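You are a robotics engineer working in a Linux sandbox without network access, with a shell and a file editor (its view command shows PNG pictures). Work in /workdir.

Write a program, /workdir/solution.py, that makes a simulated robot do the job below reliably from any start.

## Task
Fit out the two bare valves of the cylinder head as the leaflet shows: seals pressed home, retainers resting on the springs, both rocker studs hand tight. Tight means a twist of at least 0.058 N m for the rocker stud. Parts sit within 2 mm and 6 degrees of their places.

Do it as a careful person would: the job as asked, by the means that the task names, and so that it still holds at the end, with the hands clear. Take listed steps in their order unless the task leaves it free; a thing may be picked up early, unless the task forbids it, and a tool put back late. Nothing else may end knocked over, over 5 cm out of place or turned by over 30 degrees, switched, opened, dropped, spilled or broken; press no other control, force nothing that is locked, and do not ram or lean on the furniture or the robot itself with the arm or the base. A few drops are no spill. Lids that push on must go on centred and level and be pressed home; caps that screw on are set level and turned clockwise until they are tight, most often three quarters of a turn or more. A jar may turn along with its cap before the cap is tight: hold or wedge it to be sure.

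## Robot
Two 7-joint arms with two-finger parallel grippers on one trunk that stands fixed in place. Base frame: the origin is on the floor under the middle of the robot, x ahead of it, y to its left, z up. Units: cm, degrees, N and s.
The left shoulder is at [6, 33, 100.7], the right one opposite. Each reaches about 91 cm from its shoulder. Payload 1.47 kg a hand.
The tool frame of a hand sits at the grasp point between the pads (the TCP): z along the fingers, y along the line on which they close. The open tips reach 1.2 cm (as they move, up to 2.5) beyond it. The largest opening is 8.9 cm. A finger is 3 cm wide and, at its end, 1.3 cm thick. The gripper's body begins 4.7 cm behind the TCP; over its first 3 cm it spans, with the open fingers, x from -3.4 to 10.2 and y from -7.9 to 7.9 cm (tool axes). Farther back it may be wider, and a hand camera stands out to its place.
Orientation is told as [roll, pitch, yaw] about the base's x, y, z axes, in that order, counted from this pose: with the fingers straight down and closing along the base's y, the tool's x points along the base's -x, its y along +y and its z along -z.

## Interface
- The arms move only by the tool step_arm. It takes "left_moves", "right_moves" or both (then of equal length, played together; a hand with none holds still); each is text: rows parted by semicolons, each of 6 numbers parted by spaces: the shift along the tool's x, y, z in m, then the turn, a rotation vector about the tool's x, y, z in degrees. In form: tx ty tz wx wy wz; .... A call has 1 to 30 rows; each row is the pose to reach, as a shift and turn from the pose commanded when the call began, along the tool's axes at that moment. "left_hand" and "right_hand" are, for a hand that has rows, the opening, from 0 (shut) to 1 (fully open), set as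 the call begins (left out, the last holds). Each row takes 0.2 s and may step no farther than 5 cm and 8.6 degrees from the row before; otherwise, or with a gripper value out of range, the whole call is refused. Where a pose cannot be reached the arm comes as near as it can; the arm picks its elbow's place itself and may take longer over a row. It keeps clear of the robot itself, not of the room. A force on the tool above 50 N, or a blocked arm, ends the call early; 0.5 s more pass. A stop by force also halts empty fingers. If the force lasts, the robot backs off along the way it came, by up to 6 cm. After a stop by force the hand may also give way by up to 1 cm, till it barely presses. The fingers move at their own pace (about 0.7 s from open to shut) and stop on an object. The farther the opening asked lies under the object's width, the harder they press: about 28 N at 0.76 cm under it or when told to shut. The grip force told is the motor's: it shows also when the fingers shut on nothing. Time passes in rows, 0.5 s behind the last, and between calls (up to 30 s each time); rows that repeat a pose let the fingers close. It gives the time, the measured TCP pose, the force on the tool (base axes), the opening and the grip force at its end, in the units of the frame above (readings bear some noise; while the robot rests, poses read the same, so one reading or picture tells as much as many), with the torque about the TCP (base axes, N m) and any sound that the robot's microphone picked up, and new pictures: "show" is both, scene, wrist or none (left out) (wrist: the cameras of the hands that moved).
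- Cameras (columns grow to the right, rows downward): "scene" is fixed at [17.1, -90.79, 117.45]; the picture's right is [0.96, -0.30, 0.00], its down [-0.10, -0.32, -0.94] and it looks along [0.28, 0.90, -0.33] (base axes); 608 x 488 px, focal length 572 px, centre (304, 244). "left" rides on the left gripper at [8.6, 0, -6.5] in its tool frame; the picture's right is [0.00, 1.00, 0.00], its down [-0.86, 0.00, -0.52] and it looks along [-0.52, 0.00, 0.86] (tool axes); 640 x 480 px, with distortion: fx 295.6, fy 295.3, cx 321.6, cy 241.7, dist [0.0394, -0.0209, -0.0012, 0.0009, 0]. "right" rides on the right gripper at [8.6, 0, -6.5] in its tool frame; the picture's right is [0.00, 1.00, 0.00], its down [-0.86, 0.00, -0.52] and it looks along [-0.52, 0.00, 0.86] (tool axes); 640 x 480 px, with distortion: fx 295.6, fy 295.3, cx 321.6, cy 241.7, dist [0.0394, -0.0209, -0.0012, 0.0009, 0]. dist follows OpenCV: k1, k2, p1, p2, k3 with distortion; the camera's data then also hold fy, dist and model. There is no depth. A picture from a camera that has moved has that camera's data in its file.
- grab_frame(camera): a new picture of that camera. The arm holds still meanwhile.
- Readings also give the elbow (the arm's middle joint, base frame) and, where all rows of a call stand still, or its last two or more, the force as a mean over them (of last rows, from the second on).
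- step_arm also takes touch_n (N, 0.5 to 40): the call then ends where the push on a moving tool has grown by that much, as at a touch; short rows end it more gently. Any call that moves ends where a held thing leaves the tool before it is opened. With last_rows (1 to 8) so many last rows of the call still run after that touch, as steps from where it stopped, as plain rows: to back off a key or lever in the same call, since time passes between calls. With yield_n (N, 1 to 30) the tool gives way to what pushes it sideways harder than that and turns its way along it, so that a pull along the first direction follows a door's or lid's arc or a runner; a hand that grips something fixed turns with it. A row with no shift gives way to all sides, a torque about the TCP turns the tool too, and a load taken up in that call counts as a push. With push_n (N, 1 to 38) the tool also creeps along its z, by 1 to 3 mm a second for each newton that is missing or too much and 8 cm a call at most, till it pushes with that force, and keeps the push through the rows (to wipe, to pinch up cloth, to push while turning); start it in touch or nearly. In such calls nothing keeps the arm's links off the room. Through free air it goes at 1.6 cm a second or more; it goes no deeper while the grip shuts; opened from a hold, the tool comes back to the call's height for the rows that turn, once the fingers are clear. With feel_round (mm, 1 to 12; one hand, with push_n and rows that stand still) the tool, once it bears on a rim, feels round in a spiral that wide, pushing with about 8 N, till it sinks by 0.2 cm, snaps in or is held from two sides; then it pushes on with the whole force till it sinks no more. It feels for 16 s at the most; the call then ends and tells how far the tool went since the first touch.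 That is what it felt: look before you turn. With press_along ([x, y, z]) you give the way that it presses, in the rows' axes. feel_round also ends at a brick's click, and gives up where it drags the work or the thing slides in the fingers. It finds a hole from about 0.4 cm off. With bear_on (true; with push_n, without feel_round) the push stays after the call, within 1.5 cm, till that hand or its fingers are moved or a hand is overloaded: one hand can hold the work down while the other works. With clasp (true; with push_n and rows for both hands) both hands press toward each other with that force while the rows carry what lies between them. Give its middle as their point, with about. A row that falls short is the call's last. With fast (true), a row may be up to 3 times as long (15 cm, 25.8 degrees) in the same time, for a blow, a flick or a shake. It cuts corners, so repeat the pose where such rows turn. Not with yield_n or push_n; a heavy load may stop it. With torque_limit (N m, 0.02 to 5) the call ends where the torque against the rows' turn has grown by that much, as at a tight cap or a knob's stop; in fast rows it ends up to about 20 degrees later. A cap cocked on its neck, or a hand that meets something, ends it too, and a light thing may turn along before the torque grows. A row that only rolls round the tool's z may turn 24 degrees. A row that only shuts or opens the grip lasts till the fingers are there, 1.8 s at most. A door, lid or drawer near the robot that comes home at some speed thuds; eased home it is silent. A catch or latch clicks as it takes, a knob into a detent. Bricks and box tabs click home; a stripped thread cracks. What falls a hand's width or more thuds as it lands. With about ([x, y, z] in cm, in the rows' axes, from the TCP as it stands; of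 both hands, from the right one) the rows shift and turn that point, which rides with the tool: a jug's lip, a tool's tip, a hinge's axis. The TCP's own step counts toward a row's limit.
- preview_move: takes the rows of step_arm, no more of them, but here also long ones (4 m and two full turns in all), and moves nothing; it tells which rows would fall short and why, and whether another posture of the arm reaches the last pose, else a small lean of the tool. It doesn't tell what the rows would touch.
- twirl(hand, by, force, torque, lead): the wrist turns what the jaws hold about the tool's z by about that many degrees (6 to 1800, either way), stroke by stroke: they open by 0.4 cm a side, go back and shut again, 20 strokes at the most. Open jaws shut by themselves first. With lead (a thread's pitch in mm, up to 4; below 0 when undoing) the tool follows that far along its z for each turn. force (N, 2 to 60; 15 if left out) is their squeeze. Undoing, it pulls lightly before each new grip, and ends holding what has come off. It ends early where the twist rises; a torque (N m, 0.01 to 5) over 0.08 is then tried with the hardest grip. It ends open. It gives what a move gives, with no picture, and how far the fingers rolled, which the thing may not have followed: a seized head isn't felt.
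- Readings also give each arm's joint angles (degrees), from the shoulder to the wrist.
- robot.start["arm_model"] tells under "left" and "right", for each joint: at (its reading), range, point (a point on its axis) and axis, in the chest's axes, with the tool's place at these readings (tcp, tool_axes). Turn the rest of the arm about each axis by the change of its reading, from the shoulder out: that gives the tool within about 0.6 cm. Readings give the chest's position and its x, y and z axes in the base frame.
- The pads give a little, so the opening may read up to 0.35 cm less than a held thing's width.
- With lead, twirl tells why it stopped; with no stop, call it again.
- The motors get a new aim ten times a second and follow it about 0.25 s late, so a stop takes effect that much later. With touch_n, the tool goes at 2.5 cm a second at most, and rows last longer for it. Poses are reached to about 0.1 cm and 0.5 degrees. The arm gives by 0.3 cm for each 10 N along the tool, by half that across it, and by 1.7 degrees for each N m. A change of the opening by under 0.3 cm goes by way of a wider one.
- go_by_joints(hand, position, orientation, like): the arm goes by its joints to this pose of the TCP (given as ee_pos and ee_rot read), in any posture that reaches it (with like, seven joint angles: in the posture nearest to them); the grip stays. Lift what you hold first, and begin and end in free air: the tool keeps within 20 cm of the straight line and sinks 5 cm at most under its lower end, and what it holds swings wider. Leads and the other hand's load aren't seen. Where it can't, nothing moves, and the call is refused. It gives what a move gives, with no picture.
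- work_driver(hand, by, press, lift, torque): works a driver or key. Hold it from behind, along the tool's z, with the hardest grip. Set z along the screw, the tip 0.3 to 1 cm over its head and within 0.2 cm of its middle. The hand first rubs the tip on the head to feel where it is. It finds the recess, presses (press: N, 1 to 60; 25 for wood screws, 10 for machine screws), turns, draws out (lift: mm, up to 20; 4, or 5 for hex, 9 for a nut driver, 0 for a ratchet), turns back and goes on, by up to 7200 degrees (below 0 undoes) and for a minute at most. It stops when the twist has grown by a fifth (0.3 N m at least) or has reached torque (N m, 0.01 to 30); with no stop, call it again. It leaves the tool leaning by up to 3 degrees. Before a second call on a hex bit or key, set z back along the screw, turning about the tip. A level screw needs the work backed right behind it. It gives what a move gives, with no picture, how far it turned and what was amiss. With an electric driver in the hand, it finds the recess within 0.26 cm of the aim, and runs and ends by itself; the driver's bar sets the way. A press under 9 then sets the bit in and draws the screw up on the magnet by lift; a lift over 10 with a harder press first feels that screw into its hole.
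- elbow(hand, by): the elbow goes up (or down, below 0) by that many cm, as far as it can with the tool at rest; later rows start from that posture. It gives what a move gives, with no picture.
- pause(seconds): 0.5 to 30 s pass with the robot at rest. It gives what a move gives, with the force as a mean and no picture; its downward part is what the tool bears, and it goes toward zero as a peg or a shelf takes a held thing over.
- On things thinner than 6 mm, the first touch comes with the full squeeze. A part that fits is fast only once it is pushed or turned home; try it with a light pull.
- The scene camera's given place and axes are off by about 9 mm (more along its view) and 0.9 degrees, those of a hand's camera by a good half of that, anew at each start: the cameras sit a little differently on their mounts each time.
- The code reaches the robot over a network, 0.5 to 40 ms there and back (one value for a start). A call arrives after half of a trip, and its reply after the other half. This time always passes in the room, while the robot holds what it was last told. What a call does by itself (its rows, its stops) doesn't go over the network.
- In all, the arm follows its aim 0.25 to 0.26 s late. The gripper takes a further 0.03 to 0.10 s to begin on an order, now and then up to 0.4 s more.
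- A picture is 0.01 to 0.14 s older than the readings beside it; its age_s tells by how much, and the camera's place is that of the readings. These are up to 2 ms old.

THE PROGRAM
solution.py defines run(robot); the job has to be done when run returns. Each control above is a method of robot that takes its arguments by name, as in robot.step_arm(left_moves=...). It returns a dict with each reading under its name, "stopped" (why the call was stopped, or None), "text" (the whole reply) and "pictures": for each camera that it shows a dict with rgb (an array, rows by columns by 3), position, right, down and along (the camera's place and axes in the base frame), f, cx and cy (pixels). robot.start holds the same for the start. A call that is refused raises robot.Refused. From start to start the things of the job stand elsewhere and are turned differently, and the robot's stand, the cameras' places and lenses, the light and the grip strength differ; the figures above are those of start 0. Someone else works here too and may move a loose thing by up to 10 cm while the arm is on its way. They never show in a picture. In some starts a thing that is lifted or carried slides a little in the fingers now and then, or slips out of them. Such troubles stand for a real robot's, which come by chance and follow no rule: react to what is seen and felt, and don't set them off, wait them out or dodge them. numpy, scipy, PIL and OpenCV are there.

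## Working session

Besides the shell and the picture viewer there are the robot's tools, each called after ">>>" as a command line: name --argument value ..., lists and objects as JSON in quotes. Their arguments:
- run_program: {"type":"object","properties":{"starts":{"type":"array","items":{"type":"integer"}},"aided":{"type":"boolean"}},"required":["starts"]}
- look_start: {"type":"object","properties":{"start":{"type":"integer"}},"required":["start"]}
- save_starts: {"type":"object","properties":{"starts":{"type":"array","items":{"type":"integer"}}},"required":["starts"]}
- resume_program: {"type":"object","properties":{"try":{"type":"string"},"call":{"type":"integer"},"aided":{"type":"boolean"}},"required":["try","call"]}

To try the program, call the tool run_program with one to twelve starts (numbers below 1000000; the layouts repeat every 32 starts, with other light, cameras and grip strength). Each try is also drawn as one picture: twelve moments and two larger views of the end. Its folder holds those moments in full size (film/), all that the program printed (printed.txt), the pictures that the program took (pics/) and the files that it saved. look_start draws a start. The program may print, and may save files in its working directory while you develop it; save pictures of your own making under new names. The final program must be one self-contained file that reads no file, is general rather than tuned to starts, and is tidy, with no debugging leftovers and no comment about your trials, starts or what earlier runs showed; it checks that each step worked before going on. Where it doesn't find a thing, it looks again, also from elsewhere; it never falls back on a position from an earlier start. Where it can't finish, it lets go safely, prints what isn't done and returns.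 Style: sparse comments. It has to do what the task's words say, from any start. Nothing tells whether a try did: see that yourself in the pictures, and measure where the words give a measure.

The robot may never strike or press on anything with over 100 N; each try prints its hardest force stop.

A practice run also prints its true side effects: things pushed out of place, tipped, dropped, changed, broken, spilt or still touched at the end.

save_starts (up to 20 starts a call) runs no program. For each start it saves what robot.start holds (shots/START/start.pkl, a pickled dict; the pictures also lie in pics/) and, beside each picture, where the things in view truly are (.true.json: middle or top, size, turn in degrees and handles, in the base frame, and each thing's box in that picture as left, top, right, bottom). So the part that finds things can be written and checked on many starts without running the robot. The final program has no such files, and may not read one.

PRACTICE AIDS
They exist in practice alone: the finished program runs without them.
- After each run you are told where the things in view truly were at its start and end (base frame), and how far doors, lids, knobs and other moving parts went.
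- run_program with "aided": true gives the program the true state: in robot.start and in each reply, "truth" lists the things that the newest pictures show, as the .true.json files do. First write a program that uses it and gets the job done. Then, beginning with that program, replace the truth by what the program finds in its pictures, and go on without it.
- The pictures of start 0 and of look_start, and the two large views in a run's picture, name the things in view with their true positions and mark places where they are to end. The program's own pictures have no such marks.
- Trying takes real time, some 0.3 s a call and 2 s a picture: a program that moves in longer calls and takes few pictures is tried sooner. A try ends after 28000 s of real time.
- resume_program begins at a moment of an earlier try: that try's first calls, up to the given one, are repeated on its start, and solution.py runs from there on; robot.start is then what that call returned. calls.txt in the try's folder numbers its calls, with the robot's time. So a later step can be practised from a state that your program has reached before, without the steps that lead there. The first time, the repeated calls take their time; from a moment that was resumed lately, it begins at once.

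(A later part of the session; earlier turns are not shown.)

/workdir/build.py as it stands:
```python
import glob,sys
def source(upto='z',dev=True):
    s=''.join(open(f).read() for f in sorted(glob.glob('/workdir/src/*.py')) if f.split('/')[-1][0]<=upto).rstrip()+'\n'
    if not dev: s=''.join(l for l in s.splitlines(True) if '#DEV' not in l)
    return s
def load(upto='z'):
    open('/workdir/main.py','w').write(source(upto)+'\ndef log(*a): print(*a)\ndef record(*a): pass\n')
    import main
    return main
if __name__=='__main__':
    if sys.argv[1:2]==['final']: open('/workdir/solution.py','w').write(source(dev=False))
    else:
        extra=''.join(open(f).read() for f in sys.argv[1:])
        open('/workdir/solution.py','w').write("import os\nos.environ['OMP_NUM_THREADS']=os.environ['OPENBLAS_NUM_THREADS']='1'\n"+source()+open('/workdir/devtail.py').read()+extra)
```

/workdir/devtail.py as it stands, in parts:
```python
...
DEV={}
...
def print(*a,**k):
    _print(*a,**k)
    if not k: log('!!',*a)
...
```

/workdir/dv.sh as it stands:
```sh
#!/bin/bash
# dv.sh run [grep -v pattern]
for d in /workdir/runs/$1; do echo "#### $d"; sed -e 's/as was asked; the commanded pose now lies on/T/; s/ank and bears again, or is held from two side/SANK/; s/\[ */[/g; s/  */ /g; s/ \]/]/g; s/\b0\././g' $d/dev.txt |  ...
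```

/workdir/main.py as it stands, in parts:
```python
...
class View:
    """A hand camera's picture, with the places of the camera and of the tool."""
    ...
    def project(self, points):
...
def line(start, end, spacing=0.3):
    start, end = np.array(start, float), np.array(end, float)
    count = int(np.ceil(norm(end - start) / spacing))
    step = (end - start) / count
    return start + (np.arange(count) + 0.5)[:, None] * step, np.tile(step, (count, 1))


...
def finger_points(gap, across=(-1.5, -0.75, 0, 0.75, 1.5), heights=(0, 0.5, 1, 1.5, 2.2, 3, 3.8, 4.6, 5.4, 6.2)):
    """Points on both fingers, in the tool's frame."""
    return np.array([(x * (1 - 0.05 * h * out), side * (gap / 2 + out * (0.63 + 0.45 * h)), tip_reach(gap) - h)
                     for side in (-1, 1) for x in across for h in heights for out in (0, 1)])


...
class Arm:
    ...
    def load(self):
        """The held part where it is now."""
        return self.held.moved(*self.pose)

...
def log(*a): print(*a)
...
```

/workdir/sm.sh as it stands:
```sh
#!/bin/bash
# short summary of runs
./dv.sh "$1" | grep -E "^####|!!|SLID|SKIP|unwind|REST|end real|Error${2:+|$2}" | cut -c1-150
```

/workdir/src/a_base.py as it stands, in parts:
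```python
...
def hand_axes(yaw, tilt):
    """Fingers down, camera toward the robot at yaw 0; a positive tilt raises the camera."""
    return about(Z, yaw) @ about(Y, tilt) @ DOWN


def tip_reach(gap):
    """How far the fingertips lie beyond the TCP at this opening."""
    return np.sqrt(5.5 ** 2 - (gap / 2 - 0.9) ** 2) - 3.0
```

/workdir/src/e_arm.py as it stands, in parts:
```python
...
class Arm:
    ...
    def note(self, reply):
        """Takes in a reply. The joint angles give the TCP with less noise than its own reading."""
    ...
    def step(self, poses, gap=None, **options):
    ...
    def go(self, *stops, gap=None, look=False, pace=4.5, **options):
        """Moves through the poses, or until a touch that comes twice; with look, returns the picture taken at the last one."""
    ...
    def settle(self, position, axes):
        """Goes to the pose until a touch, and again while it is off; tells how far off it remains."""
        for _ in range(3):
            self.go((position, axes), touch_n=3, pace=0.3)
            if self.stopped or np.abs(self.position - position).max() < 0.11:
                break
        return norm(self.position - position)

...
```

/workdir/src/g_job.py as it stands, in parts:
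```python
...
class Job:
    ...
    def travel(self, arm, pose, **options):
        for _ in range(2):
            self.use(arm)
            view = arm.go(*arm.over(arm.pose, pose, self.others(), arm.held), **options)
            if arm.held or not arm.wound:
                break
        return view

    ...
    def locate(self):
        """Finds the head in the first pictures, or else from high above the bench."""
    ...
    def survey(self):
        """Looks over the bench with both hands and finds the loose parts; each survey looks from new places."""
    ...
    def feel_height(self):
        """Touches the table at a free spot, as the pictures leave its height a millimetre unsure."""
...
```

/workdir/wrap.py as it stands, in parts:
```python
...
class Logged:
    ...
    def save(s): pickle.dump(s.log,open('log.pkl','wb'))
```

>>> run_program --starts '[100,116,137,159]' --aided true

```text
start 100: the program ran to its end; ended at 1520 s after 721 calls; force stops 0; side effects: none; picture: runs/023_start100/film.png
truly, at the start (base frame, cm): brass spring seat middle [48.5, 17.2, 76.0], turned 90.0 degrees; black valve spring middle [39.2, 4.7, 75.5], turned 106.0 degrees; silver spring retainer middle [48.2, -6.9, 75.1], turned 86.0 degrees; brass spring seat middle [47.5, 6.2, 75.3], turned 99.0 degrees; black valve spring middle [54.1, -12.7, 75.5], turned -99.0 degrees; silver spring retainer middle [48.5, -13.5, 75.8], turned 90.0 degrees; red spring shim middle [48.5, 22.0, 75.7], turned 90.0 degrees; black guide plate middle [49.3, -28.0, 76.4], turned -87.0 degrees; blue stem seal middle [43.8, -14.8, 73.7], turned 165.0 degrees; rocker stud middle [44.0, -21.3, 75.9], turned -56.0 degrees; blue stem seal middle [42.5, 12.9,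 73.7], turned -162.0 degrees; rocker stud middle [56.4, -33.1, 75.9], turned -166.0 degrees
truly, at the end (base frame, cm): brass spring seat middle [65.6, 3.9, 84.7], turned 179.0 degrees; black valve spring middle [65.6, 3.9, 87.1], turned 176.0 degrees; silver spring retainer middle [65.4, -0.8, 89.4], turned 113.0 degrees; brass spring seat middle [65.5, -0.7, 84.6], turned 41.0 degrees; black valve spring middle [65.4, -0.7, 86.9], turned -159.0 degrees; silver spring retainer middle [65.5, 3.9, 89.5], turned 149.0 degrees; red spring shim middle [65.6, 3.9, 84.3], turned 179.0 degrees; black guide plate middle [71.1, 1.6, 87.0], turned -90.0 degrees; blue stem seal middle [65.5, 3.9, 86.1], turned 124.0 degrees; rocker stud middle [70.1, -0.8, 88.2], turned -44.0 degrees; blue stem seal middle [65.5, -0.8, 86.0], turned 98.0 degrees; rocker stud middle [70.1, 4.0, 88.2], turned -140.0 degrees; gold pump cover middle [62.5, -68.0, 81.4], turned -90.0 degrees; blue gear housing middle [62.5, -68.0, 79.2], turned -90.0 degrees; white mailer right inner wall middle [52.5, 51.6, 73.1], turned to -0.0 degrees (shut 90.0, open 0.0); scrap tray middle [52.5, -87.0, 74.4], turned -90.0 degrees
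truly, parts that move: white mailer front wall turns from 90 (shut) to 0 (open) degrees: 0 at the start, 0 to 0 on the way, 0 at the end; white mailer right front ear turns from 90 (shut) to 0 (open) degrees: -0 at the start, -0 to -0 on the way, -0 at the end; white mailer right outer wall turns from 90 (shut) to 0 (open) degrees: -0 at the start, -0 to -0 on the way, -0 at the end; white mailer right inner wall turns from 90 (shut) to 0 (open) degrees: -0 at the start, -0 to -0 on the way, -0 at the end; white mailer right wall top turns from 90 (shut) to 0 (open) degrees: -0 at the start, -0 to -0 on the way, -0 at the end
the stud slipped from the fingers
the fingers missed the left stud
the fingers missed the left stud
the fingers missed the left stud
the fingers missed the left stud
the fingers missed the left stud
the fingers missed the left stud
the seal slipped from the fingers
not done: tighten the left stud

start 116: the program ran to its end; ended at 885 s after 456 calls; force stops 0; side effects: none; picture: runs/023_start116/film.png
truly, at the start (base frame, cm): brass spring seat middle [48.3, 2.0, 75.3], turned 106.0 degrees; black valve spring middle [41.0, 20.4, 75.5], turned -169.0 degrees; silver spring retainer middle [48.5, -13.9, 75.8], turned 90.0 degrees; brass spring seat middle [48.5, 7.6, 76.0], turned 90.0 degrees; black valve spring middle [43.2, -19.2, 75.5], turned -144.0 degrees; silver spring retainer middle [48.8, -20.9, 75.1], turned 83.0 degrees; red spring shim middle [48.5, 17.0, 75.7], turned 90.0 degrees; black guide plate middle [49.3, -32.2, 76.4], turned -90.0 degrees; blue stem seal middle [43.4, -25.7, 73.7], turned 43.0 degrees; rocker stud middle [52.9, -3.4, 75.9], turned 171.0 degrees; blue stem seal middle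 [41.5, -5.8, 73.7], turned 3.0 degrees; rocker stud middle [54.2, 1.3, 75.9], turned -56.0 degrees
truly, at the end (base frame, cm): brass spring seat middle [65.5, -5.7, 84.6], turned -12.0 degrees; black valve spring middle [65.6, -1.1, 87.1], turned 91.0 degrees; silver spring retainer middle [65.6, -5.8, 89.4], turned 170.0 degrees; brass spring seat middle [65.5, -1.0, 84.7], turned 60.0 degrees; black valve spring middle [65.6, -5.7, 86.9], turned -59.0 degrees; silver spring retainer middle [65.6, -1.1, 89.5], turned 53.0 degrees; red spring shim middle [65.5, -1.0, 84.3], turned 74.0 degrees; black guide plate middle [71.2, -3.5, 87.0], turned -90.0 degrees; blue stem seal middle [65.5, -5.8, 86.0], turned 64.0 degrees; rocker stud middle [70.1, -5.8, 88.2], turned -139.0 degrees; blue stem seal middle [65.5, -1.0, 86.0], turned -88.0 degrees; rocker stud middle [70.1, -1.0, 88.2], turned 23.0 degrees; gold pump cover middle [62.5, -73.0, 81.4], turned -90.0 degrees; blue gear housing middle [62.5, -73.0, 79.2], turned -90.0 degrees; yellow nut driver middle [69.5, -57.0, 80.4], turned -90.0 degrees; scrap tray middle [52.5, -92.0, 74.4], turned -90.0 degrees
truly, parts that move: white mailer front wall turns from 90 (shut) to 0 (open) degrees: 0 at the start, 0 to 0 on the way, 0 at the end; white mailer right front ear turns from 90 (shut) to 0 (open) degrees: -0 at the start, -0 to -0 on the way, -0 at the end; white mailer left outer wall turns from 90 (shut) to 0 (open) degrees: -0 at the start, -0 to -0 on the way, -0 at the end; white mailer right inner wall turns from 90 (shut) to 0 (open) degrees: -0 at the start, -0 to -0 on the way, -0 at the end; white mailer left front ear turns from 90 (shut) to 0 (open) degrees: -0 at the start, -0 to -0 on the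 way, -0 at the end; white mailer left wall top turns from 90 (shut) to 0 (open) degrees: -0 at the start, -0 to -0 on the way, -0 at the end
the right arm was held up: out of reach
the fingers met something on their way to the seal

start 137: the program ran to its end; ended at 1273 s after 649 calls; force stops 0; side effects: none; picture: runs/023_start137/film.png
truly, at the start (base frame, cm): brass spring seat middle [38.5, 12.2, 76.0], turned 90.0 degrees; black valve spring middle [47.6, 20.6, 75.5], turned -80.0 degrees; silver spring retainer middle [38.6, -12.2, 75.4], turned 96.0 degrees; brass spring seat middle [38.5, 7.6, 76.0], turned 90.0 degrees; black valve spring middle [44.3, -0.4, 74.6], turned -93.0 degrees; silver spring retainer middle [38.5, -18.5, 75.8], turned 90.0 degrees; red spring shim middle [38.5, 17.0, 75.7], turned 90.0 degrees; black guide plate middle [39.3, -32.2, 76.4], turned -90.0 degrees; blue stem seal middle [34.0, 6.1, 73.7], turned 80.0 degrees; rocker stud middle [33.8, -19.1, 75.9], turned -34.0 degrees; blue stem seal middle [34.3, -0.1, 73.7], turned -162.0 degrees; rocker stud middle [33.8, -12.9, 75.9], turned 159.0 degrees
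truly, at the end (base frame, cm): brass spring seat middle [55.5, -5.8, 84.6], turned 0.0 degrees; black valve spring middle [55.6, -1.0, 87.1], turned 132.0 degrees; silver spring retainer middle [55.6, -1.0, 89.5], turned 105.0 degrees; brass spring seat middle [55.5, -1.0, 84.7], turned 62.0 degrees; black valve spring middle [55.5, -5.8, 86.9], turned -171.0 degrees; silver spring retainer middle [55.5, -5.8, 89.4], turned 150.0 degrees; black guide plate middle [61.2, -3.4, 87.0], turned -90.0 degrees; blue stem seal middle [55.5, -5.8, 86.0], turned 113.0 degrees; rocker stud middle [60.1, -1.0, 88.2], turned 83.0 degrees; blue stem seal middle [55.5, -1.0, 86.0], turned 157.0 degrees; rocker stud middle [60.1, -5.8, 88.2], turned -136.0 degrees; black cover nut middle [52.5, -68.4, 82.7], turned -90.0 degrees; black cover nut middle [50.8, -77.3, 82.7], turned -90.0 degrees; gold pump cover middle [52.5, -72.9, 81.4], turned -90.0 degrees; black cover nut middle [54.3, -77.3, 82.7], turned -90.0 degrees; blue gear housing middle [52.5, -72.9, 79.2], turned -90.0 degrees
truly, parts that move: white mailer front wall turns from 90 (shut) to 0 (open) degrees: 0 at the start, 0 to 0 on the way, 0 at the end; white mailer right front ear turns from 90 (shut) to 0 (open) degrees: -0 at the start, -0 to -0 on the way, -0 at the end; white mailer back wall turns from 90 (shut) to 0 (open) degrees: -0 at the start, -0 to -0 on the way, -0 at the end; white mailer left front ear turns from 90 (shut) to 0 (open) degrees: -0 at the start, -0 to -0 on the way, -0 at the end; white mailer right outer wall turns from 90 (shut) to 0 (open) degrees: -0 at the start, -0 to -0 on the way, -0 at the end; white mailer right wall top turns from 90 (shut) to 0 (open) degrees: -0 at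 the start, -0 to -0 on the way, -0 at the end; white mailer left outer wall turns from 90 (shut) to 0 (open) degrees: -0 at the start, -0 to -0 on the way, -0 at the end
the fingers missed the left stud
the fingers missed the left stud
the fingers missed the left stud
the fingers missed the left stud
the fingers missed the left stud
the fingers missed the left stud
not done: tighten the left stud

start 159: the program ran to its end; ended at 2020 s after 836 calls; force stops 0; side effects: head spring on the floor; picture: runs/023_start159/film.png
truly, at the start (base frame, cm): brass spring seat middle [33.5, 12.2, 76.0], turned 90.0 degrees; black valve spring middle [39.7, -0.8, 74.5], turned -88.0 degrees; silver spring retainer middle [33.5, -11.3, 75.2], turned 84.0 degrees; brass spring seat middle [34.2, 5.4, 75.6], turned 97.0 degrees; black valve spring middle [26.6, -20.7, 75.5], turned -34.0 degrees; silver spring retainer middle [33.5, -18.5, 75.8], turned 90.0 degrees; red spring shim middle [33.5, 17.0, 75.7], turned 90.0 degrees; black guide plate middle [34.5, -31.0, 76.4], turned -70.0 degrees; blue stem seal middle [38.0, -22.3, 73.7], turned -6.0 degrees; rocker stud middle [27.2, -11.6, 75.9], turned -55.0 degrees; blue stem seal middle [37.9, -26.2, 73.9], turned 60.0 degrees; rocker stud middle [28.1, -41.5, 75.9], turned -63.0 degrees; green stem seal box middle [52.5, 42.5, 73.9], turned -95.0 degrees; valve gear leaflet middle [78.9, -9.0, 98.3], turned -90.0 degrees; white mailer right inner wall middle [37.5, 46.6, 73.1], turned to -0.0 degrees (shut 90.0, open 0.0)
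truly, at the end (base frame, cm): brass spring seat middle [50.5, -1.0, 84.7], turned 72.0 degrees; black valve spring middle [50.5, -0.9, 87.1], turned 72.0 degrees; silver spring retainer middle [33.5, -11.3, 75.2], turned 84.0 degrees; brass spring seat middle [50.4, -5.8, 84.6], turned -67.0 degrees; silver spring retainer middle [33.5, -18.5, 75.8], turned 90.0 degrees; black guide plate middle [56.2, -3.4, 87.0], turned -90.0 degrees; blue stem seal middle [50.5, -1.0, 86.0], turned 134.0 degrees; rocker stud middle [55.1, -1.0, 88.2], turned 63.0 degrees; blue stem seal middle [50.5, -5.8, 86.0], turned 95.0 degrees; rocker stud middle [55.1, -5.8, 88.2], turned -9.0 degrees; black cover nut middle [47.5, -68.4, 82.7], turned -90.0 degrees; black cover nut middle [45.8, -77.3, 82.7], turned -90.0 degrees; gold pump cover middle [47.5, -72.9, 81.4], turned -90.0 degrees; black cover nut middle [49.3, -77.3, 82.7], turned -90.0 degrees; blue gear housing middle [47.5, -72.9, 79.2], turned -90.0 degrees; yellow nut driver middle [54.5, -57.0, 80.4], turned -90.0 degrees
truly, parts that move: white mailer right inner wall turns from 90 (shut) to 0 (open) degrees: -0 at the start, -0 to -0 on the way, -0 at the end; white mailer back wall turns from 90 (shut) to 0 (open) degrees: -0 at the start, -0 to -0 on the way, -0 at the end; white mailer front wall turns from 90 (shut) to 0 (open) degrees: 0 at the start, 0 to 0 on the way, 0 at the end; white mailer left outer wall turns from 90 (shut) to 0 (open) degrees: -0 at the start, -0 to -0 on the way, -0 at the end; white mailer right outer wall turns from 90 (shut) to 0 (open) degrees: -0 at the start, -0 to -0 on the way, -0 at the end; white mailer right back ear turns from 90 (shut) to 0 (open) degrees: 0 at the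 start, 0 to 0 on the way, 0 at the end; white mailer lid turns from 90 (shut) to 0 (open) degrees: -0 at the start, -0 to -0 on the way, -0 at the end; white mailer right wall top turns from 90 (shut) to 0 (open) degrees: -0 at the start, -0 to -0 on the way, -0 at the end
the left arm was held up: out of reach
the fingers missed the left stud
the fingers missed the left stud
the fingers missed the left stud
the fingers missed the left stud
the fingers missed the left stud
the fingers missed the left stud
the fingers met something on their way to the seal
the spring slipped from the fingers
there is no way to take the spring
no spring is in sight
no spring is in sight
there is no way to take the spring
there is no way to take the spring
no spring is in sight
not done: tighten the left stud, fit the right spring, fit the left retainer, fit the right retainer
```

```bash
cd /workdir && ./sm.sh '023_*' 'stroke|hex|screwed' | cut -c1-130 | awk '/missed the left stud/{c[FILENAME]++} {print}' | head -150
```

```text
#### /workdir/runs/023_start100
105 224 !! the stud slipped from the fingers
159 356 stroke [('left', 12, 230, 150)]
238 513 screwed T [-. .08 .03] l0
238 513 stroke [('right', 18, 275, 140)]
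328 677 screwed T [.03 -.02 .03] l0
328 677 stroke [('left', 0, 194, 46)]
336 694 hex off [.13 -.03 .11] True [-.5, 1.3, 1.5]
340 699 hex off [-.07 -.04 .18] True [1.3, .5, 1.2]
344 704 hex off [-.02 .01 .12] True [.6, -.4, -.1]
348 708 hex off [-.09 -.04 .17] True [-.2, .2, .6]
351 711 !! the fingers missed the left stud
367 752 stroke [('left', 0, 194, 46)]
374 779 hex off [.06 -.06 .1] True [.7, .9, .5]
380 785 hex off [.03 -.01 .09] True [-.3, -.1, 1.1]
384 790 hex off [-.1 -.07 .15] True [.0, .8, .0]
388 795 hex off [-.04 .01 .07] True [.2, .1, 1.0]
391 797 !! the fingers missed the left stud
407 838 stroke [('left', 0, 194, 46)]
414 869 hex off [-.04 -.02 .07] True [.1, .3, -.2]
418 874 hex off [.01 -. .1] True [.0, .3, .5]
422 878 hex off [-.05 .02 .16] True [-.2, .1, .6]
426 883 hex off [-.15 .08 .15] True [.6, .3, .2]
429 885 !! the fingers missed the left stud
447 928 stroke [('left', 0, 194, 46)]
455 957 hex off [.06 .04 .09] True [-.2, .3, .5]
459 962 hex off [-.06 -.13 .04] True [-.6, -.1, .3]
463 967 hex off [-.12 .04 .09] True [-.6, -.1, .0]
467 972 hex off [-.11 -.07 .14] True [-.4, -.1, -.6]
470 974 !! the fingers missed the left stud
490 1019 stroke [('left', 0, 194, 46)]
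497 1046 hex off [.07 .02 .07] True [-.5, -.5, 1.2]
502 1052 hex off [. .01 .09] True [.0, -.1, .0]
506 1056 hex off [-.09 -.05 .1] True [-.7, 1.0, .7]
510 1062 hex off [-.1 -.03 .07] True [-.5, 1.1, 1.8]
513 1064 !! the fingers missed the left stud
530 1105 stroke [('left', 0, 194, 46)]
538 1134 hex off [.05 -.07 .05] True [.1, .1, -.3]
543 1139 hex off [-.03 .03 .08] True [.9, -.2, .3]
547 1144 hex off [-.07 .03 .07] True [.3, .1, .5]
551 1149 hex off [-.04 -.04 .11] True [-.4, .2, 1.7]
554 1151 !! the fingers missed the left stud
570 1192 stroke [('right', 3, 212, 46)]
576 1216 hex off [-.05 -.06 -.3] True [-.4, .2, 1.3]
579 1220 hex -.017 1.85 [-1.4, -4.3, .0] [-41.0]
580 1220 hex -.058 1.75 [-.4, -3.5, .3] [-41.0]
581 1221 hex .113 1.72 [1.4, -3.9, .3] [-41.0]
586 1226 hex .170 1.75 [1.2, -2.9, 1.1] [-44.0]
603 1258 !! the seal slipped from the fingers
721 1520 !! not done: tighten the left stud
721 1520 end real 2189 cpu 223
#### /workdir/runs/023_start116
121 237 stroke [('right', 18, 280, 145)]
203 398 screwed T [.07 .06 .03] l0
203 398 stroke [('right', 6, 285, 160)]
204 399 !! the right arm was held up: out of reach
220 435 stroke [('right', 6, 285, 165)]
294 601 screwed T [-.03 . .03] l0
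294 601 stroke [('right', 6, 194, 46)]
299 610 hex off [.04 .07 .1] True [-.6, -.1, 1.2]
304 616 hex off [-.12 -.02 .06] True [.5, -.2, .2]
308 621 hex off [-. . .03] True [.6, -.4, 1.0]
314 628 hex off [-.19 .05 -.01] True [.0, .0, .3]
317 630 hex .253 1.9 [.0, -4.0, 1.3] [24.0]
323 638 stroke [('right', 0, 212, 46)]
329 647 hex off [.08 -.11 -.22] True [.1, .3, .7]
332 650 hex .184 1.92 [-2.1, 2.4, -.2] [-138.0]
358 700 !! the fingers met something on their way to the seal
456 885 end real 1141 cpu 98
#### /workdir/runs/023_start137
124 258 stroke [('right', 0, 295, 165)]
196 400 screwed T [-.02 .08 .03] l0
196 400 stroke [('right', 0, 290, 165)]
268 538 screwed T [-.02 -.01 .03] l0
268 538 stroke [('right', 0, 194, 46)]
273 548 hex off [.04 -.01 .1] True [.3, .1, .8]
277 552 hex off [-.08 .02 .14] True [-.3, -1.5, -.1]
282 557 hex off [-.02 -.07 .05] True [.3, .5, .9]
287 563 hex off [-.1 .08 .13] True [-.8, .1, 1.3]
290 565 !! the fingers missed the left stud
308 607 stroke [('left', 0, 194, 46)]
314 628 hex off [.1 .04 .1] True [.0, .3, 1.4]
320 634 hex off [.11 -.01 .1] True [-.6, .4, .7]
326 640 hex off [-.08 -.14 .09] True [-.8, -.2, .6]
331 645 hex off [-.15 .04 .15] True [-.9, .0, 1.3]
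334 647 !! the fingers missed the left stud
353 692 stroke [('right', 0, 194, 46)]
359 715 hex off [.04 .11 .03] True [-.3, .3, .9]
365 721 hex off [-.11 .13 .04] True [-.5, -.5, 1.5]
369 726 hex off [-.15 .01 .05] True [-.4, -.1, 1.2]
373 730 hex off [-.29 .1 .02] True [-.7, .6, .0]
376 733 !! the fingers missed the left stud
393 776 stroke [('left', 0, 194, 46)]
400 798 hex off [.13 -.09 .1] True [.7, .5, .7]
404 803 hex off [.1 .07 .05] True [.7, .5, 1.3]
408 807 hex off [.01 -.01 .09] True [.0, .3, -.1]
412 812 hex off [-.07 -.1 .1] True [-.1, -.1, 1.5]
415 814 !! the fingers missed the left stud
432 858 stroke [('right', 0, 194, 46)]
437 880 hex off [.21 -.03 .13] True [-.4, -.4, .0]
441 885 hex off [-.07 .05 .12] True [-.1, .5, .1]
446 891 hex off [-.04 -.04 .11] True [.0, -.5, .8]
450 896 hex off [-.15 -.04 .1] True [-.8, -1.2, .9]
453 899 !! the fingers missed the left stud
472 943 stroke [('left', 0, 194, 46)]
478 963 hex off [.08 -.09 .07] True [-.4, .7, 1.1]
482 967 hex off [-.15 -.03 .09] True [-.4, .8, .8]
486 972 hex off [.05 .07 .06] True [.0, .3, .6]
490 976 hex off [-.17 -.03 .04] True [-.7, .8, .8]
493 979 !! the fingers missed the left stud
512 1021 stroke [('right', 0, 212, 46)]
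517 1046 hex off [-.03 .06 -.23] True [-.7, .5, .5]
520 1048 hex .169 1.93 [-.5, -2.1, -.2] [-136.0]
525 1053 hex .135 1.97 [1.7, -.7, .1] [-136.0]
530 1057 hex .107 1.99 [.5, -1.4, .5] [-137.0]
535 1062 hex .099 1.99 [.6, .2, .5] [-137.0]
540 1067 hex .098 1.99 [1.8, -1.4, 2.1] [-137.0]
545 1072 hex .024 1.97 [-.5, -1.2, .3] [-137.0]
546 1072 hex .027 1.97 [-2.9, -3.3, 2.5] [-137.0]
547 1073 hex .234 1.89 [-.4, -1.2, .3] [-137.0]
649 1273 !! not done: tighten the left stud
649 1273 end real 1863 cpu 210
#### /workdir/runs/023_start159
 53 154 !! the left arm was held up: out of reach
 56 159 SLID .72 [. .01 .14] 2
155 369 stroke [('right', 0, 295, 165)]
227 510 screwed T [-.01 .08 .03] l0
227 510 stroke [('right', 0, 290, 165)]
299 649 screwed T [-.07 .01 .03] l0
299 649 stroke [('right', 0, 194, 46)]
304 659 hex off [.07 .05 .11] True [-.6, .2, .8]
308 664 hex off [-.01 -. .06] True [.0, .2, .6]
312 668 hex off [-.15 .03 .07] True [-.8, .1, 1.3]
316 673 hex off [-.2 .02 .04] True [-1.0, .0, 2.2]
319 676 !! the fingers missed the left stud
338 719 stroke [('left', 0, 194, 46)]
345 743 hex off [.05 .03 .09] True [-.6, .8, 1.9]
349 747 hex off [.01 .06 .07] True [.5, .9, .0]
353 751 hex off [-.09 -.04 .06] True [-1.2, -.7, .4]
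357 756 hex off [-.15 -.04 .11] True [.5, .1, 1.1]
360 758 !! the fingers missed the left stud
379 802 stroke [('right', 0, 194, 46)]
384 828 hex off [.01 -. .09] True [-.7, .4, .6]
390 834 hex off [. -.01 .04] True [-.4, .2, .8]
394 839 hex off [-.15 . .1] True [.0, -.5, .7]
398 844 hex off [-.17 .08 .14] True [.3, .3, -.5]
401 847 !! the fingers missed the left stud
419 891 stroke [('left', 0, 194, 46)]
424 911 hex off [-.03 -.05 .04] True [-1.2, .6, .5]
429 917 hex off [.01 .06 .03] True [-.7, .6, 1.7]
```

```bash
cd /workdir; ls runs | head -30 | tr '\n' ' '; ls *.png | tr '\n' ' '; ls runs/023_start137/film
```

```text
002_start1 004_start0 005_start3 006_start3 007_start3 008_start3 009_start3 010_start9 011_start1 012_start27 012_start31 013_start32 013_start37 013_start43 013_start44 013_start45 013_start47 013_start48 013_start55 013_start56 013_start58 013_start60 013_start62 014_start1 014_start2 014_start7 015_start10 015_start2 015_start7 016_start10 00_0s.png
01_40s.png
02_100s.png
03_152s.png
04_216s.png
05_309s.png
06_386s.png
07_537s.png
08_748s.png
09_928s.png
10_1095s.png
11_1273s.pngls: cannot access '*.png': No such file or directory
```

```bash
cd /workdir && ls /tmp/*.png 2>/dev/null | head -40 | tr '\n' ' '; python3 - <<'E'
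from PIL import Image
im=Image.open('runs/023_start137/film/09_928s.png');print(im.size)
a=[Image.open(f'runs/023_start137/film/{n}.png') for n in('06_386s','07_537s')]
W=Image.new('RGB',(a[0].width*2,a[0].height))
for i,x in enumerate(a): W.paste(x,(i*x.width,0))
W.save('/tmp/a.png')
E
```

```text
(640, 400)
```

View /tmp/a.png

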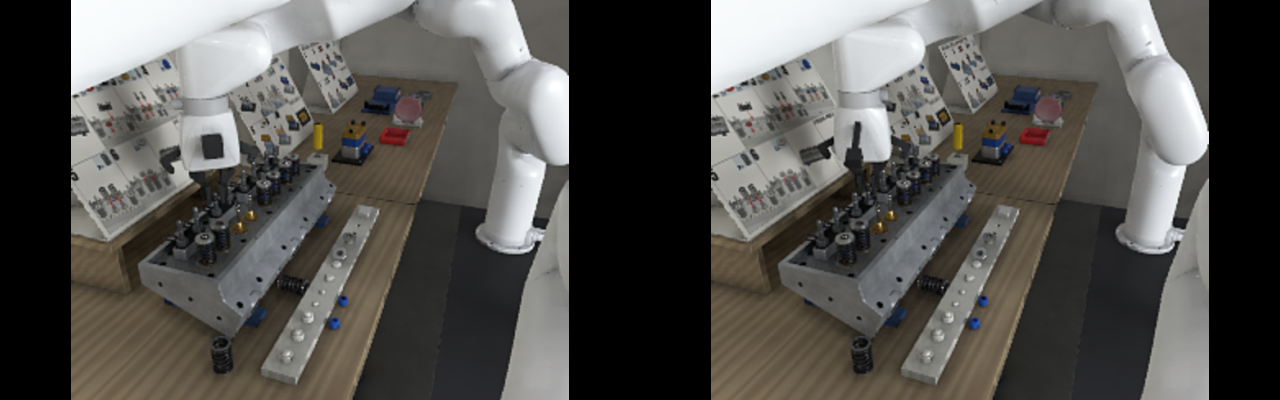

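```bash
cd /workdir && cat > x4.py <<'E'

def probe(robot):
    job=Job(robot);job.locate();job.survey();job.feel_height()
    arm=job.arms[0];axes=hand_axes(180,0);gap=2.6
    for dx,ds in((0,np.r_[1.6,2.0,2.4,2.8,3.2,3.6,4.0,4.4,4.8,5.2,5.6]),(1.5,[2.0,2.8,3.6,4.4])):
        for d in ds:
            p=np.array([4.6-dx,19.12+.45+d,7.5+tip_reach(gap)])
            job.travel(arm,(p,axes),gap=gap)
            arm.settle(p,axes)
            arm.go((p-5.6*Z,axes),touch_n=2,pace=.25)
            log('probe dx %.1f'%dx,'thick %.2f'%(arm.position[1]-19.12-.45-arm.gap/2),'h %.2f'%(6.9-arm.position[2]+tip_reach(gap)),bool(arm.stopped),arm.reply['left_force'])
            arm.go((p,axes))
    other=job.arms[1]
    job.travel(arm,(np.array([-12,0,14.]),hand_axes(90,0)),gap=2.6)
    other.note(other.reply)
    for gap in(2.6,8.9):
        arm.step([arm.pose]*4,gap=gap)
        other.note(arm.reply)
        v=other.go((np.array([-12,-27,20.]),hand_axes(90,0)),(np.array([-12,-17,15.]),hand_axes(90,-20)),look=True)
        pickle.dump((v.__dict__,arm.pose,arm.gap),open('side%d.pkl'%gap,'wb'))
        arm.note(other.reply)
DEV['main']=probe
E
python3 build.py x4.py
```

```text
(no output)
```

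>>> run_program --starts '[1]'

```text
start 1: the program ran to its end; ended at 201 s after 115 calls; force stops 0; side effects: none; picture: runs/024_start1/film.png
truly, at the start (base frame, cm): brass spring seat middle [33.5, 27.2, 76.0], turned 90.0 degrees; black valve spring middle [24.8, -6.5, 75.5], turned -36.0 degrees; silver spring retainer middle [33.5, 1.1, 75.8], turned 90.0 degrees; brass spring seat middle [33.5, 22.6, 76.0], turned 90.0 degrees; black valve spring middle [40.6, 33.7, 75.5], turned 78.0 degrees; silver spring retainer middle [33.6, -9.9, 75.1], turned 99.0 degrees; red spring shim middle [33.5, 32.0, 75.7], turned 90.0 degrees; black guide plate middle [34.3, -17.2, 76.4], turned -90.0 degrees; blue stem seal middle [39.0, -1.9, 73.7], turned 42.0 degrees; rocker stud middle [37.4, 17.6, 75.9], turned -65.0 degrees; blue stem seal middle [26.8, -13.8, 73.7], turned -54.0 degrees; rocker stud middle [39.2, -17.3, 75.9], turned 2.0 degrees; white mailer right inner wall middle [37.5, 61.6, 73.1], turned to -0.0 degrees (shut 90.0, open 0.0); white mailer right wall top middle [37.5, 65.0, 73.1], turned to -0.0 degrees (shut 90.0, open 0.0)
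truly, at the end (base frame, cm): brass spring seat middle [33.5, 27.2, 76.0], turned 90.0 degrees; black valve spring middle [24.8, -6.5, 75.5], turned -36.0 degrees; silver spring retainer middle [33.5, 1.1, 75.8], turned 90.0 degrees; brass spring seat middle [33.5, 22.6, 76.0], turned 90.0 degrees; black valve spring middle [40.6, 33.7, 75.5], turned 78.0 degrees; silver spring retainer middle [33.6, -9.9, 75.1], turned 99.0 degrees; red spring shim middle [33.5, 32.0, 75.7], turned 90.0 degrees; black guide plate middle [34.3, -17.2, 76.4], turned -90.0 degrees; blue stem seal middle [39.0, -1.9, 73.7], turned 42.0 degrees; rocker stud middle [37.4, 17.6, 75.9], turned -65.0 degrees; blue stem seal middle [26.8, -13.8, 73.7], turned -54.0 degrees; rocker stud middle [39.2, -17.3, 75.9], turned 2.0 degrees; yellow nut driver middle [54.5, -42.0, 80.4], turned -90.0 degrees; valve gear leaflet middle [77.7, 5.8, 98.3], turned -89.0 degrees
truly, parts that move: white mailer right inner wall turns from 90 (shut) to 0 (open) degrees: -0 at the start, -0 to -0 on the way, -0 at the end; white mailer right wall top turns from 90 (shut) to 0 (open) degrees: -0 at the start, -0 to -0 on the way, -0 at the end; white mailer right outer wall turns from 90 (shut) to 0 (open) degrees: -0 at the start, -0 to -0 on the way, -0 at the end; white mailer right back ear turns from 90 (shut) to 0 (open) degrees: 0 at the start, 0 to 0 on the way, 0 at the end
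```

```bash
cd /workdir && ./dv.sh '024_*' | grep -v survey; python3 - <<'E'
import build,pickle,numpy as np,cv2
build.load()
from main import *
out=[]
for g in(2,8):
    d,pose,gap=pickle.load(open('runs/024_start1/side%d.pkl'%g,'rb'))
    v=View.__new__(View);v.__dict__=d
    # rectify on the tool's y-z plane at x=0
    ys,zs=np.meshgrid(np.arange(-10,10,1/30),np.arange(-12,3.5,1/30))
    P=pose[0]+np.dstack([0*ys,ys,zs])@pose[1].T
    px=v.project(P).astype(np.float32)
    im=cv2.remap(v.rgb,px,None,cv2.INTER_CUBIC)
    im=np.uint8(255*(im/255)**.5)
    for p in np.r_[finger_points(gap,(0,))]:
        cv2.circle(im,(int((p[1]+10)*30),int((p[2]+12)*30)),2,(255,0,0),-1)
    for h in range(0,10):
        y=int((tip_reach(gap)-h+12)*30);cv2.line(im,(0,y),(15,y),(0,255,0));cv2.putText(im,str(h),(17,y+4),0,.4,(0,255,0))
    out.append(im)
cv2.imwrite('/tmp/a.png',np.hstack(out)[...,::-1])
E
```

```text
#### /workdir/runs/024_start1
 22 69 felt True 84.26 84.17
 28 77 probe dx .0 thick .34 h -.12 True [-.3, .5, 1.0]
 34 83 probe dx .0 thick .81 h -.10 True [-.6, .6, .3]
 39 88 probe dx .0 thick 1.20 h .29 True [-.3, 1.7, -.6]
 44 95 probe dx .0 thick 1.54 h 2.45 True [.1, 3.2, -1.4]
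 49 102 probe dx .0 thick 1.81 h 3.91 True [-.2, 1.2, .5]
 56 112 probe dx .0 thick 2.10 h 4.32 True [-1.5, -.8, 1.7]
 61 120 probe dx .0 thick 2.69 h 4.08 True [-.1, .7, -.2]
 67 129 probe dx .0 thick 3.01 h 4.07 True [.3, .1, -.3]
 72 137 probe dx .0 thick 3.46 h 4.06 True [.9, .0, .6]
 77 146 probe dx .0 thick 3.99 h 4.39 True [-.2, -.1, -.3]
 82 153 probe dx .0 thick 4.31 h 5.05 False [-.1, .3, .1]
 89 160 probe dx 1.5 thick .81 h -.07 True [-.2, .6, .9]
 96 170 probe dx 1.5 thick 1.56 h 3.62 True [.3, -.8, .5]
103 179 probe dx 1.5 thick 2.39 h 5.00 False [.7, -.3, 1.0]
109 188 probe dx 1.5 thick 3.09 h 4.98 False [.8, -.3, -.9]
115 201 end real 289 cpu 24
```

View /tmp/a.png

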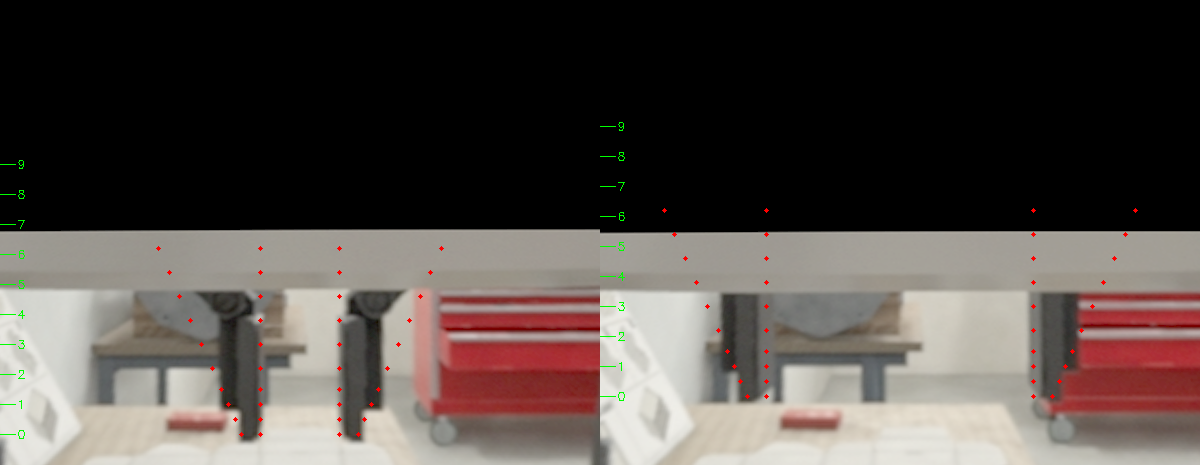

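```bash
cd /workdir && cat > x4.py <<'E'

def probe(robot):
    job=Job(robot);job.locate();job.survey();job.feel_height()
    arm=job.arms[0]
    def run(tag,yaw,gap,x,edge,top,ds,depth,pace):
        axes=hand_axes(yaw,0);out=[]
        for d in ds:
            p=np.array([x,edge+d,top+.5+tip_reach(gap)])
            if d==ds[0]: job.travel(arm,(p,axes),gap=gap)
            arm.settle(p,axes);y0=arm.position[1]
            arm.go((p-depth*Z,axes),touch_n=2,pace=pace)
            out.append('%.2f/%.2f:%.2f%s'%(y0-edge,arm.position[1]-edge,top-arm.position[2]+tip_reach(gap),'' if arm.stopped else 'f'))
            arm.go((p,axes))
        log(tag,arm.gap,' '.join(out))
    run('tip y',180,2.6,4.6,19.12+.45+1.3,6.9,np.arange(.7,1.5,.08),2.5,.15)
    run('tip x-',270,0,4.6,19.12+.45,6.9,np.arange(1.1,1.8,.1),5,.15)
    run('tip x+',90,0,4.6,19.12+.45,6.9,np.arange(1.1,1.8,.1),5,.15)
    run('y',180,2.6,3,25,1.06,np.r_[2.2,np.arange(3,10,.6)],11.5,.5)
    run('x cam',270,2.6,3,25,1.06,np.r_[1.2,np.arange(1.8,12.5,.9)],11.5,.5)
    run('x back',90,2.6,3,25,1.06,np.r_[1.2,np.arange(1.8,6,.6)],11.5,.5)
DEV['main']=probe
E
python3 build.py x4.py
```

```text
(no output)
```

>>> run_program --starts '[2]' --aided true

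```text
start 2: the program ran to its end; ended at 514 s after 311 calls; force stops 0; side effects: none; picture: runs/025_start2/film.png
truly, at the start (base frame, cm): brass spring seat middle [43.5, 17.2, 76.0], turned 90.0 degrees; black valve spring middle [49.0, -1.8, 75.5], turned 161.0 degrees; silver spring retainer middle [43.5, -8.9, 75.8], turned 90.0 degrees; brass spring seat middle [43.5, 9.4, 75.3], turned 95.0 degrees; black valve spring middle [34.1, -17.7, 75.5], turned -18.0 degrees; silver spring retainer middle [43.5, -13.5, 75.8], turned 90.0 degrees; red spring shim middle [43.5, 22.0, 75.7], turned 90.0 degrees; black guide plate middle [44.7, -25.9, 76.4], turned -87.0 degrees; blue stem seal middle [38.1, 1.8, 73.7], turned -135.0 degrees; rocker stud middle [48.0, 6.2, 75.9], turned 91.0 degrees; blue stem seal middle [50.4, 11.4, 73.7], turned -55.0 degrees; rocker stud middle [50.7, -9.9, 75.9], turned 136.0 degrees; white mailer right inner wall middle [47.5, 51.6, 73.1], turned to -0.0 degrees (shut 90.0, open 0.0); valve gear leaflet middle [89.5, -3.0, 98.3], turned -90.0 degrees
truly, at the end (base frame, cm): brass spring seat middle [43.5, 17.2, 76.0], turned 90.0 degrees; black valve spring middle [49.0, -1.8, 75.5], turned 161.0 degrees; silver spring retainer middle [43.5, -8.9, 75.8], turned 90.0 degrees; brass spring seat middle [43.5, 9.4, 75.3], turned 95.0 degrees; black valve spring middle [34.1, -17.7, 75.5], turned -18.0 degrees; silver spring retainer middle [43.5, -13.5, 75.8], turned 90.0 degrees; red spring shim middle [43.5, 22.0, 75.7], turned 90.0 degrees; black guide plate middle [44.7, -25.9, 76.4], turned -87.0 degrees; blue stem seal middle [38.1, 1.8, 73.7], turned -135.0 degrees; rocker stud middle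 [48.0, 6.2, 75.9], turned 91.0 degrees; blue stem seal middle [50.4, 11.4, 73.7], turned -55.0 degrees; rocker stud middle [50.7, -9.9, 75.9], turned 136.0 degrees; green stem seal box middle [62.5, 47.5, 73.9], turned -95.0 degrees; black cover nut middle [55.7, -72.3, 82.7], turned -90.0 degrees; black cover nut middle [57.5, -63.4, 82.7], turned -90.0 degrees; gold pump cover middle [57.5, -68.0, 81.4], turned -90.0 degrees
truly, parts that move: white mailer right inner wall turns from 90 (shut) to 0 (open) degrees: -0 at the start, -0 to -0 on the way, -0 at the end; white mailer front wall turns from 90 (shut) to 0 (open) degrees: 0 at the start, 0 to 0 on the way, 0 at the end; white mailer right front ear turns from 90 (shut) to 0 (open) degrees: -0 at the start, -0 to -0 on the way, -0 at the end; white mailer right outer wall turns from 90 (shut) to 0 (open) degrees: -0 at the start, -0 to -0 on the way, -0 at the end; white mailer right wall top turns from 90 (shut) to 0 (open) degrees: -0 at the start, -0 to -0 on the way, -0 at the end; white mailer right lid wing turns from 90 (shut) to 0 (open) degrees: 0 at the start, 0 to 0 on the way, 0 at the end
```

```bash
cd /workdir && grep -v survey runs/025_*/dev.txt
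```

```text
 22   69 felt True 84.27 84.27
 67  124 tip y 2.6 0.69/0.58:-0.07 0.78/0.88:-0.08 0.82/0.75:-0.10 0.96/0.94:0.01 0.98/1.01:0.00 1.12/1.29:1.02 1.27/1.32:1.16 1.18/1.26:0.29 1.36/1.35:1.62 1.45/1.56:1.92f
 99  172 tip x- 0.03 1.09/1.17:-0.10 1.20/1.21:0.02 1.32/1.29:-0.04 1.38/1.32:-0.05 1.49/1.52:3.46 1.49/1.68:3.56 1.71/1.73:3.52
132  221 tip x+ 0.03 1.16/1.21:-0.11 1.26/1.28:-0.03 1.33/1.46:-0.07 1.42/1.37:-0.12 1.51/1.56:0.46 1.58/1.58:3.54 1.79/1.70:3.49
194  325 y 2.61 2.16/2.20:0.18 3.01/3.19:4.57 3.63/3.66:4.16 4.26/4.31:4.25 4.73/4.79:4.18 5.44/5.34:11.07f 5.97/6.09:11.12f 6.64/6.54:10.99f 7.28/7.15:11.06f 7.87/7.92:10.89f 8.41/8.44:11.18f 8.83/8.94:10.88f 9.65/9.62:11.03f
264  442 x cam 2.61 1.22/1.28:0.01 1.77/1.86:7.13 2.84/2.59:10.05 3.55/3.69:10.74 4.42/4.55:10.68 5.46/5.35:10.67 6.26/6.26:10.93f 7.25/7.08:10.96f 8.00/8.07:10.89f 8.94/9.05:10.95f 9.86/9.95:10.86f 10.86/10.79:11.11f 11.61/11.70:11.03f
311  514 x back 2.61 1.16/1.11:0.05 1.73/1.75:4.28 2.31/2.40:7.15 3.06/3.02:3.40 3.50/3.50:4.21 4.20/4.07:6.76 4.84/4.90:6.22 5.31/5.46:8.59 6.08/5.94:9.66
311  514 end real 638 cpu 25
```

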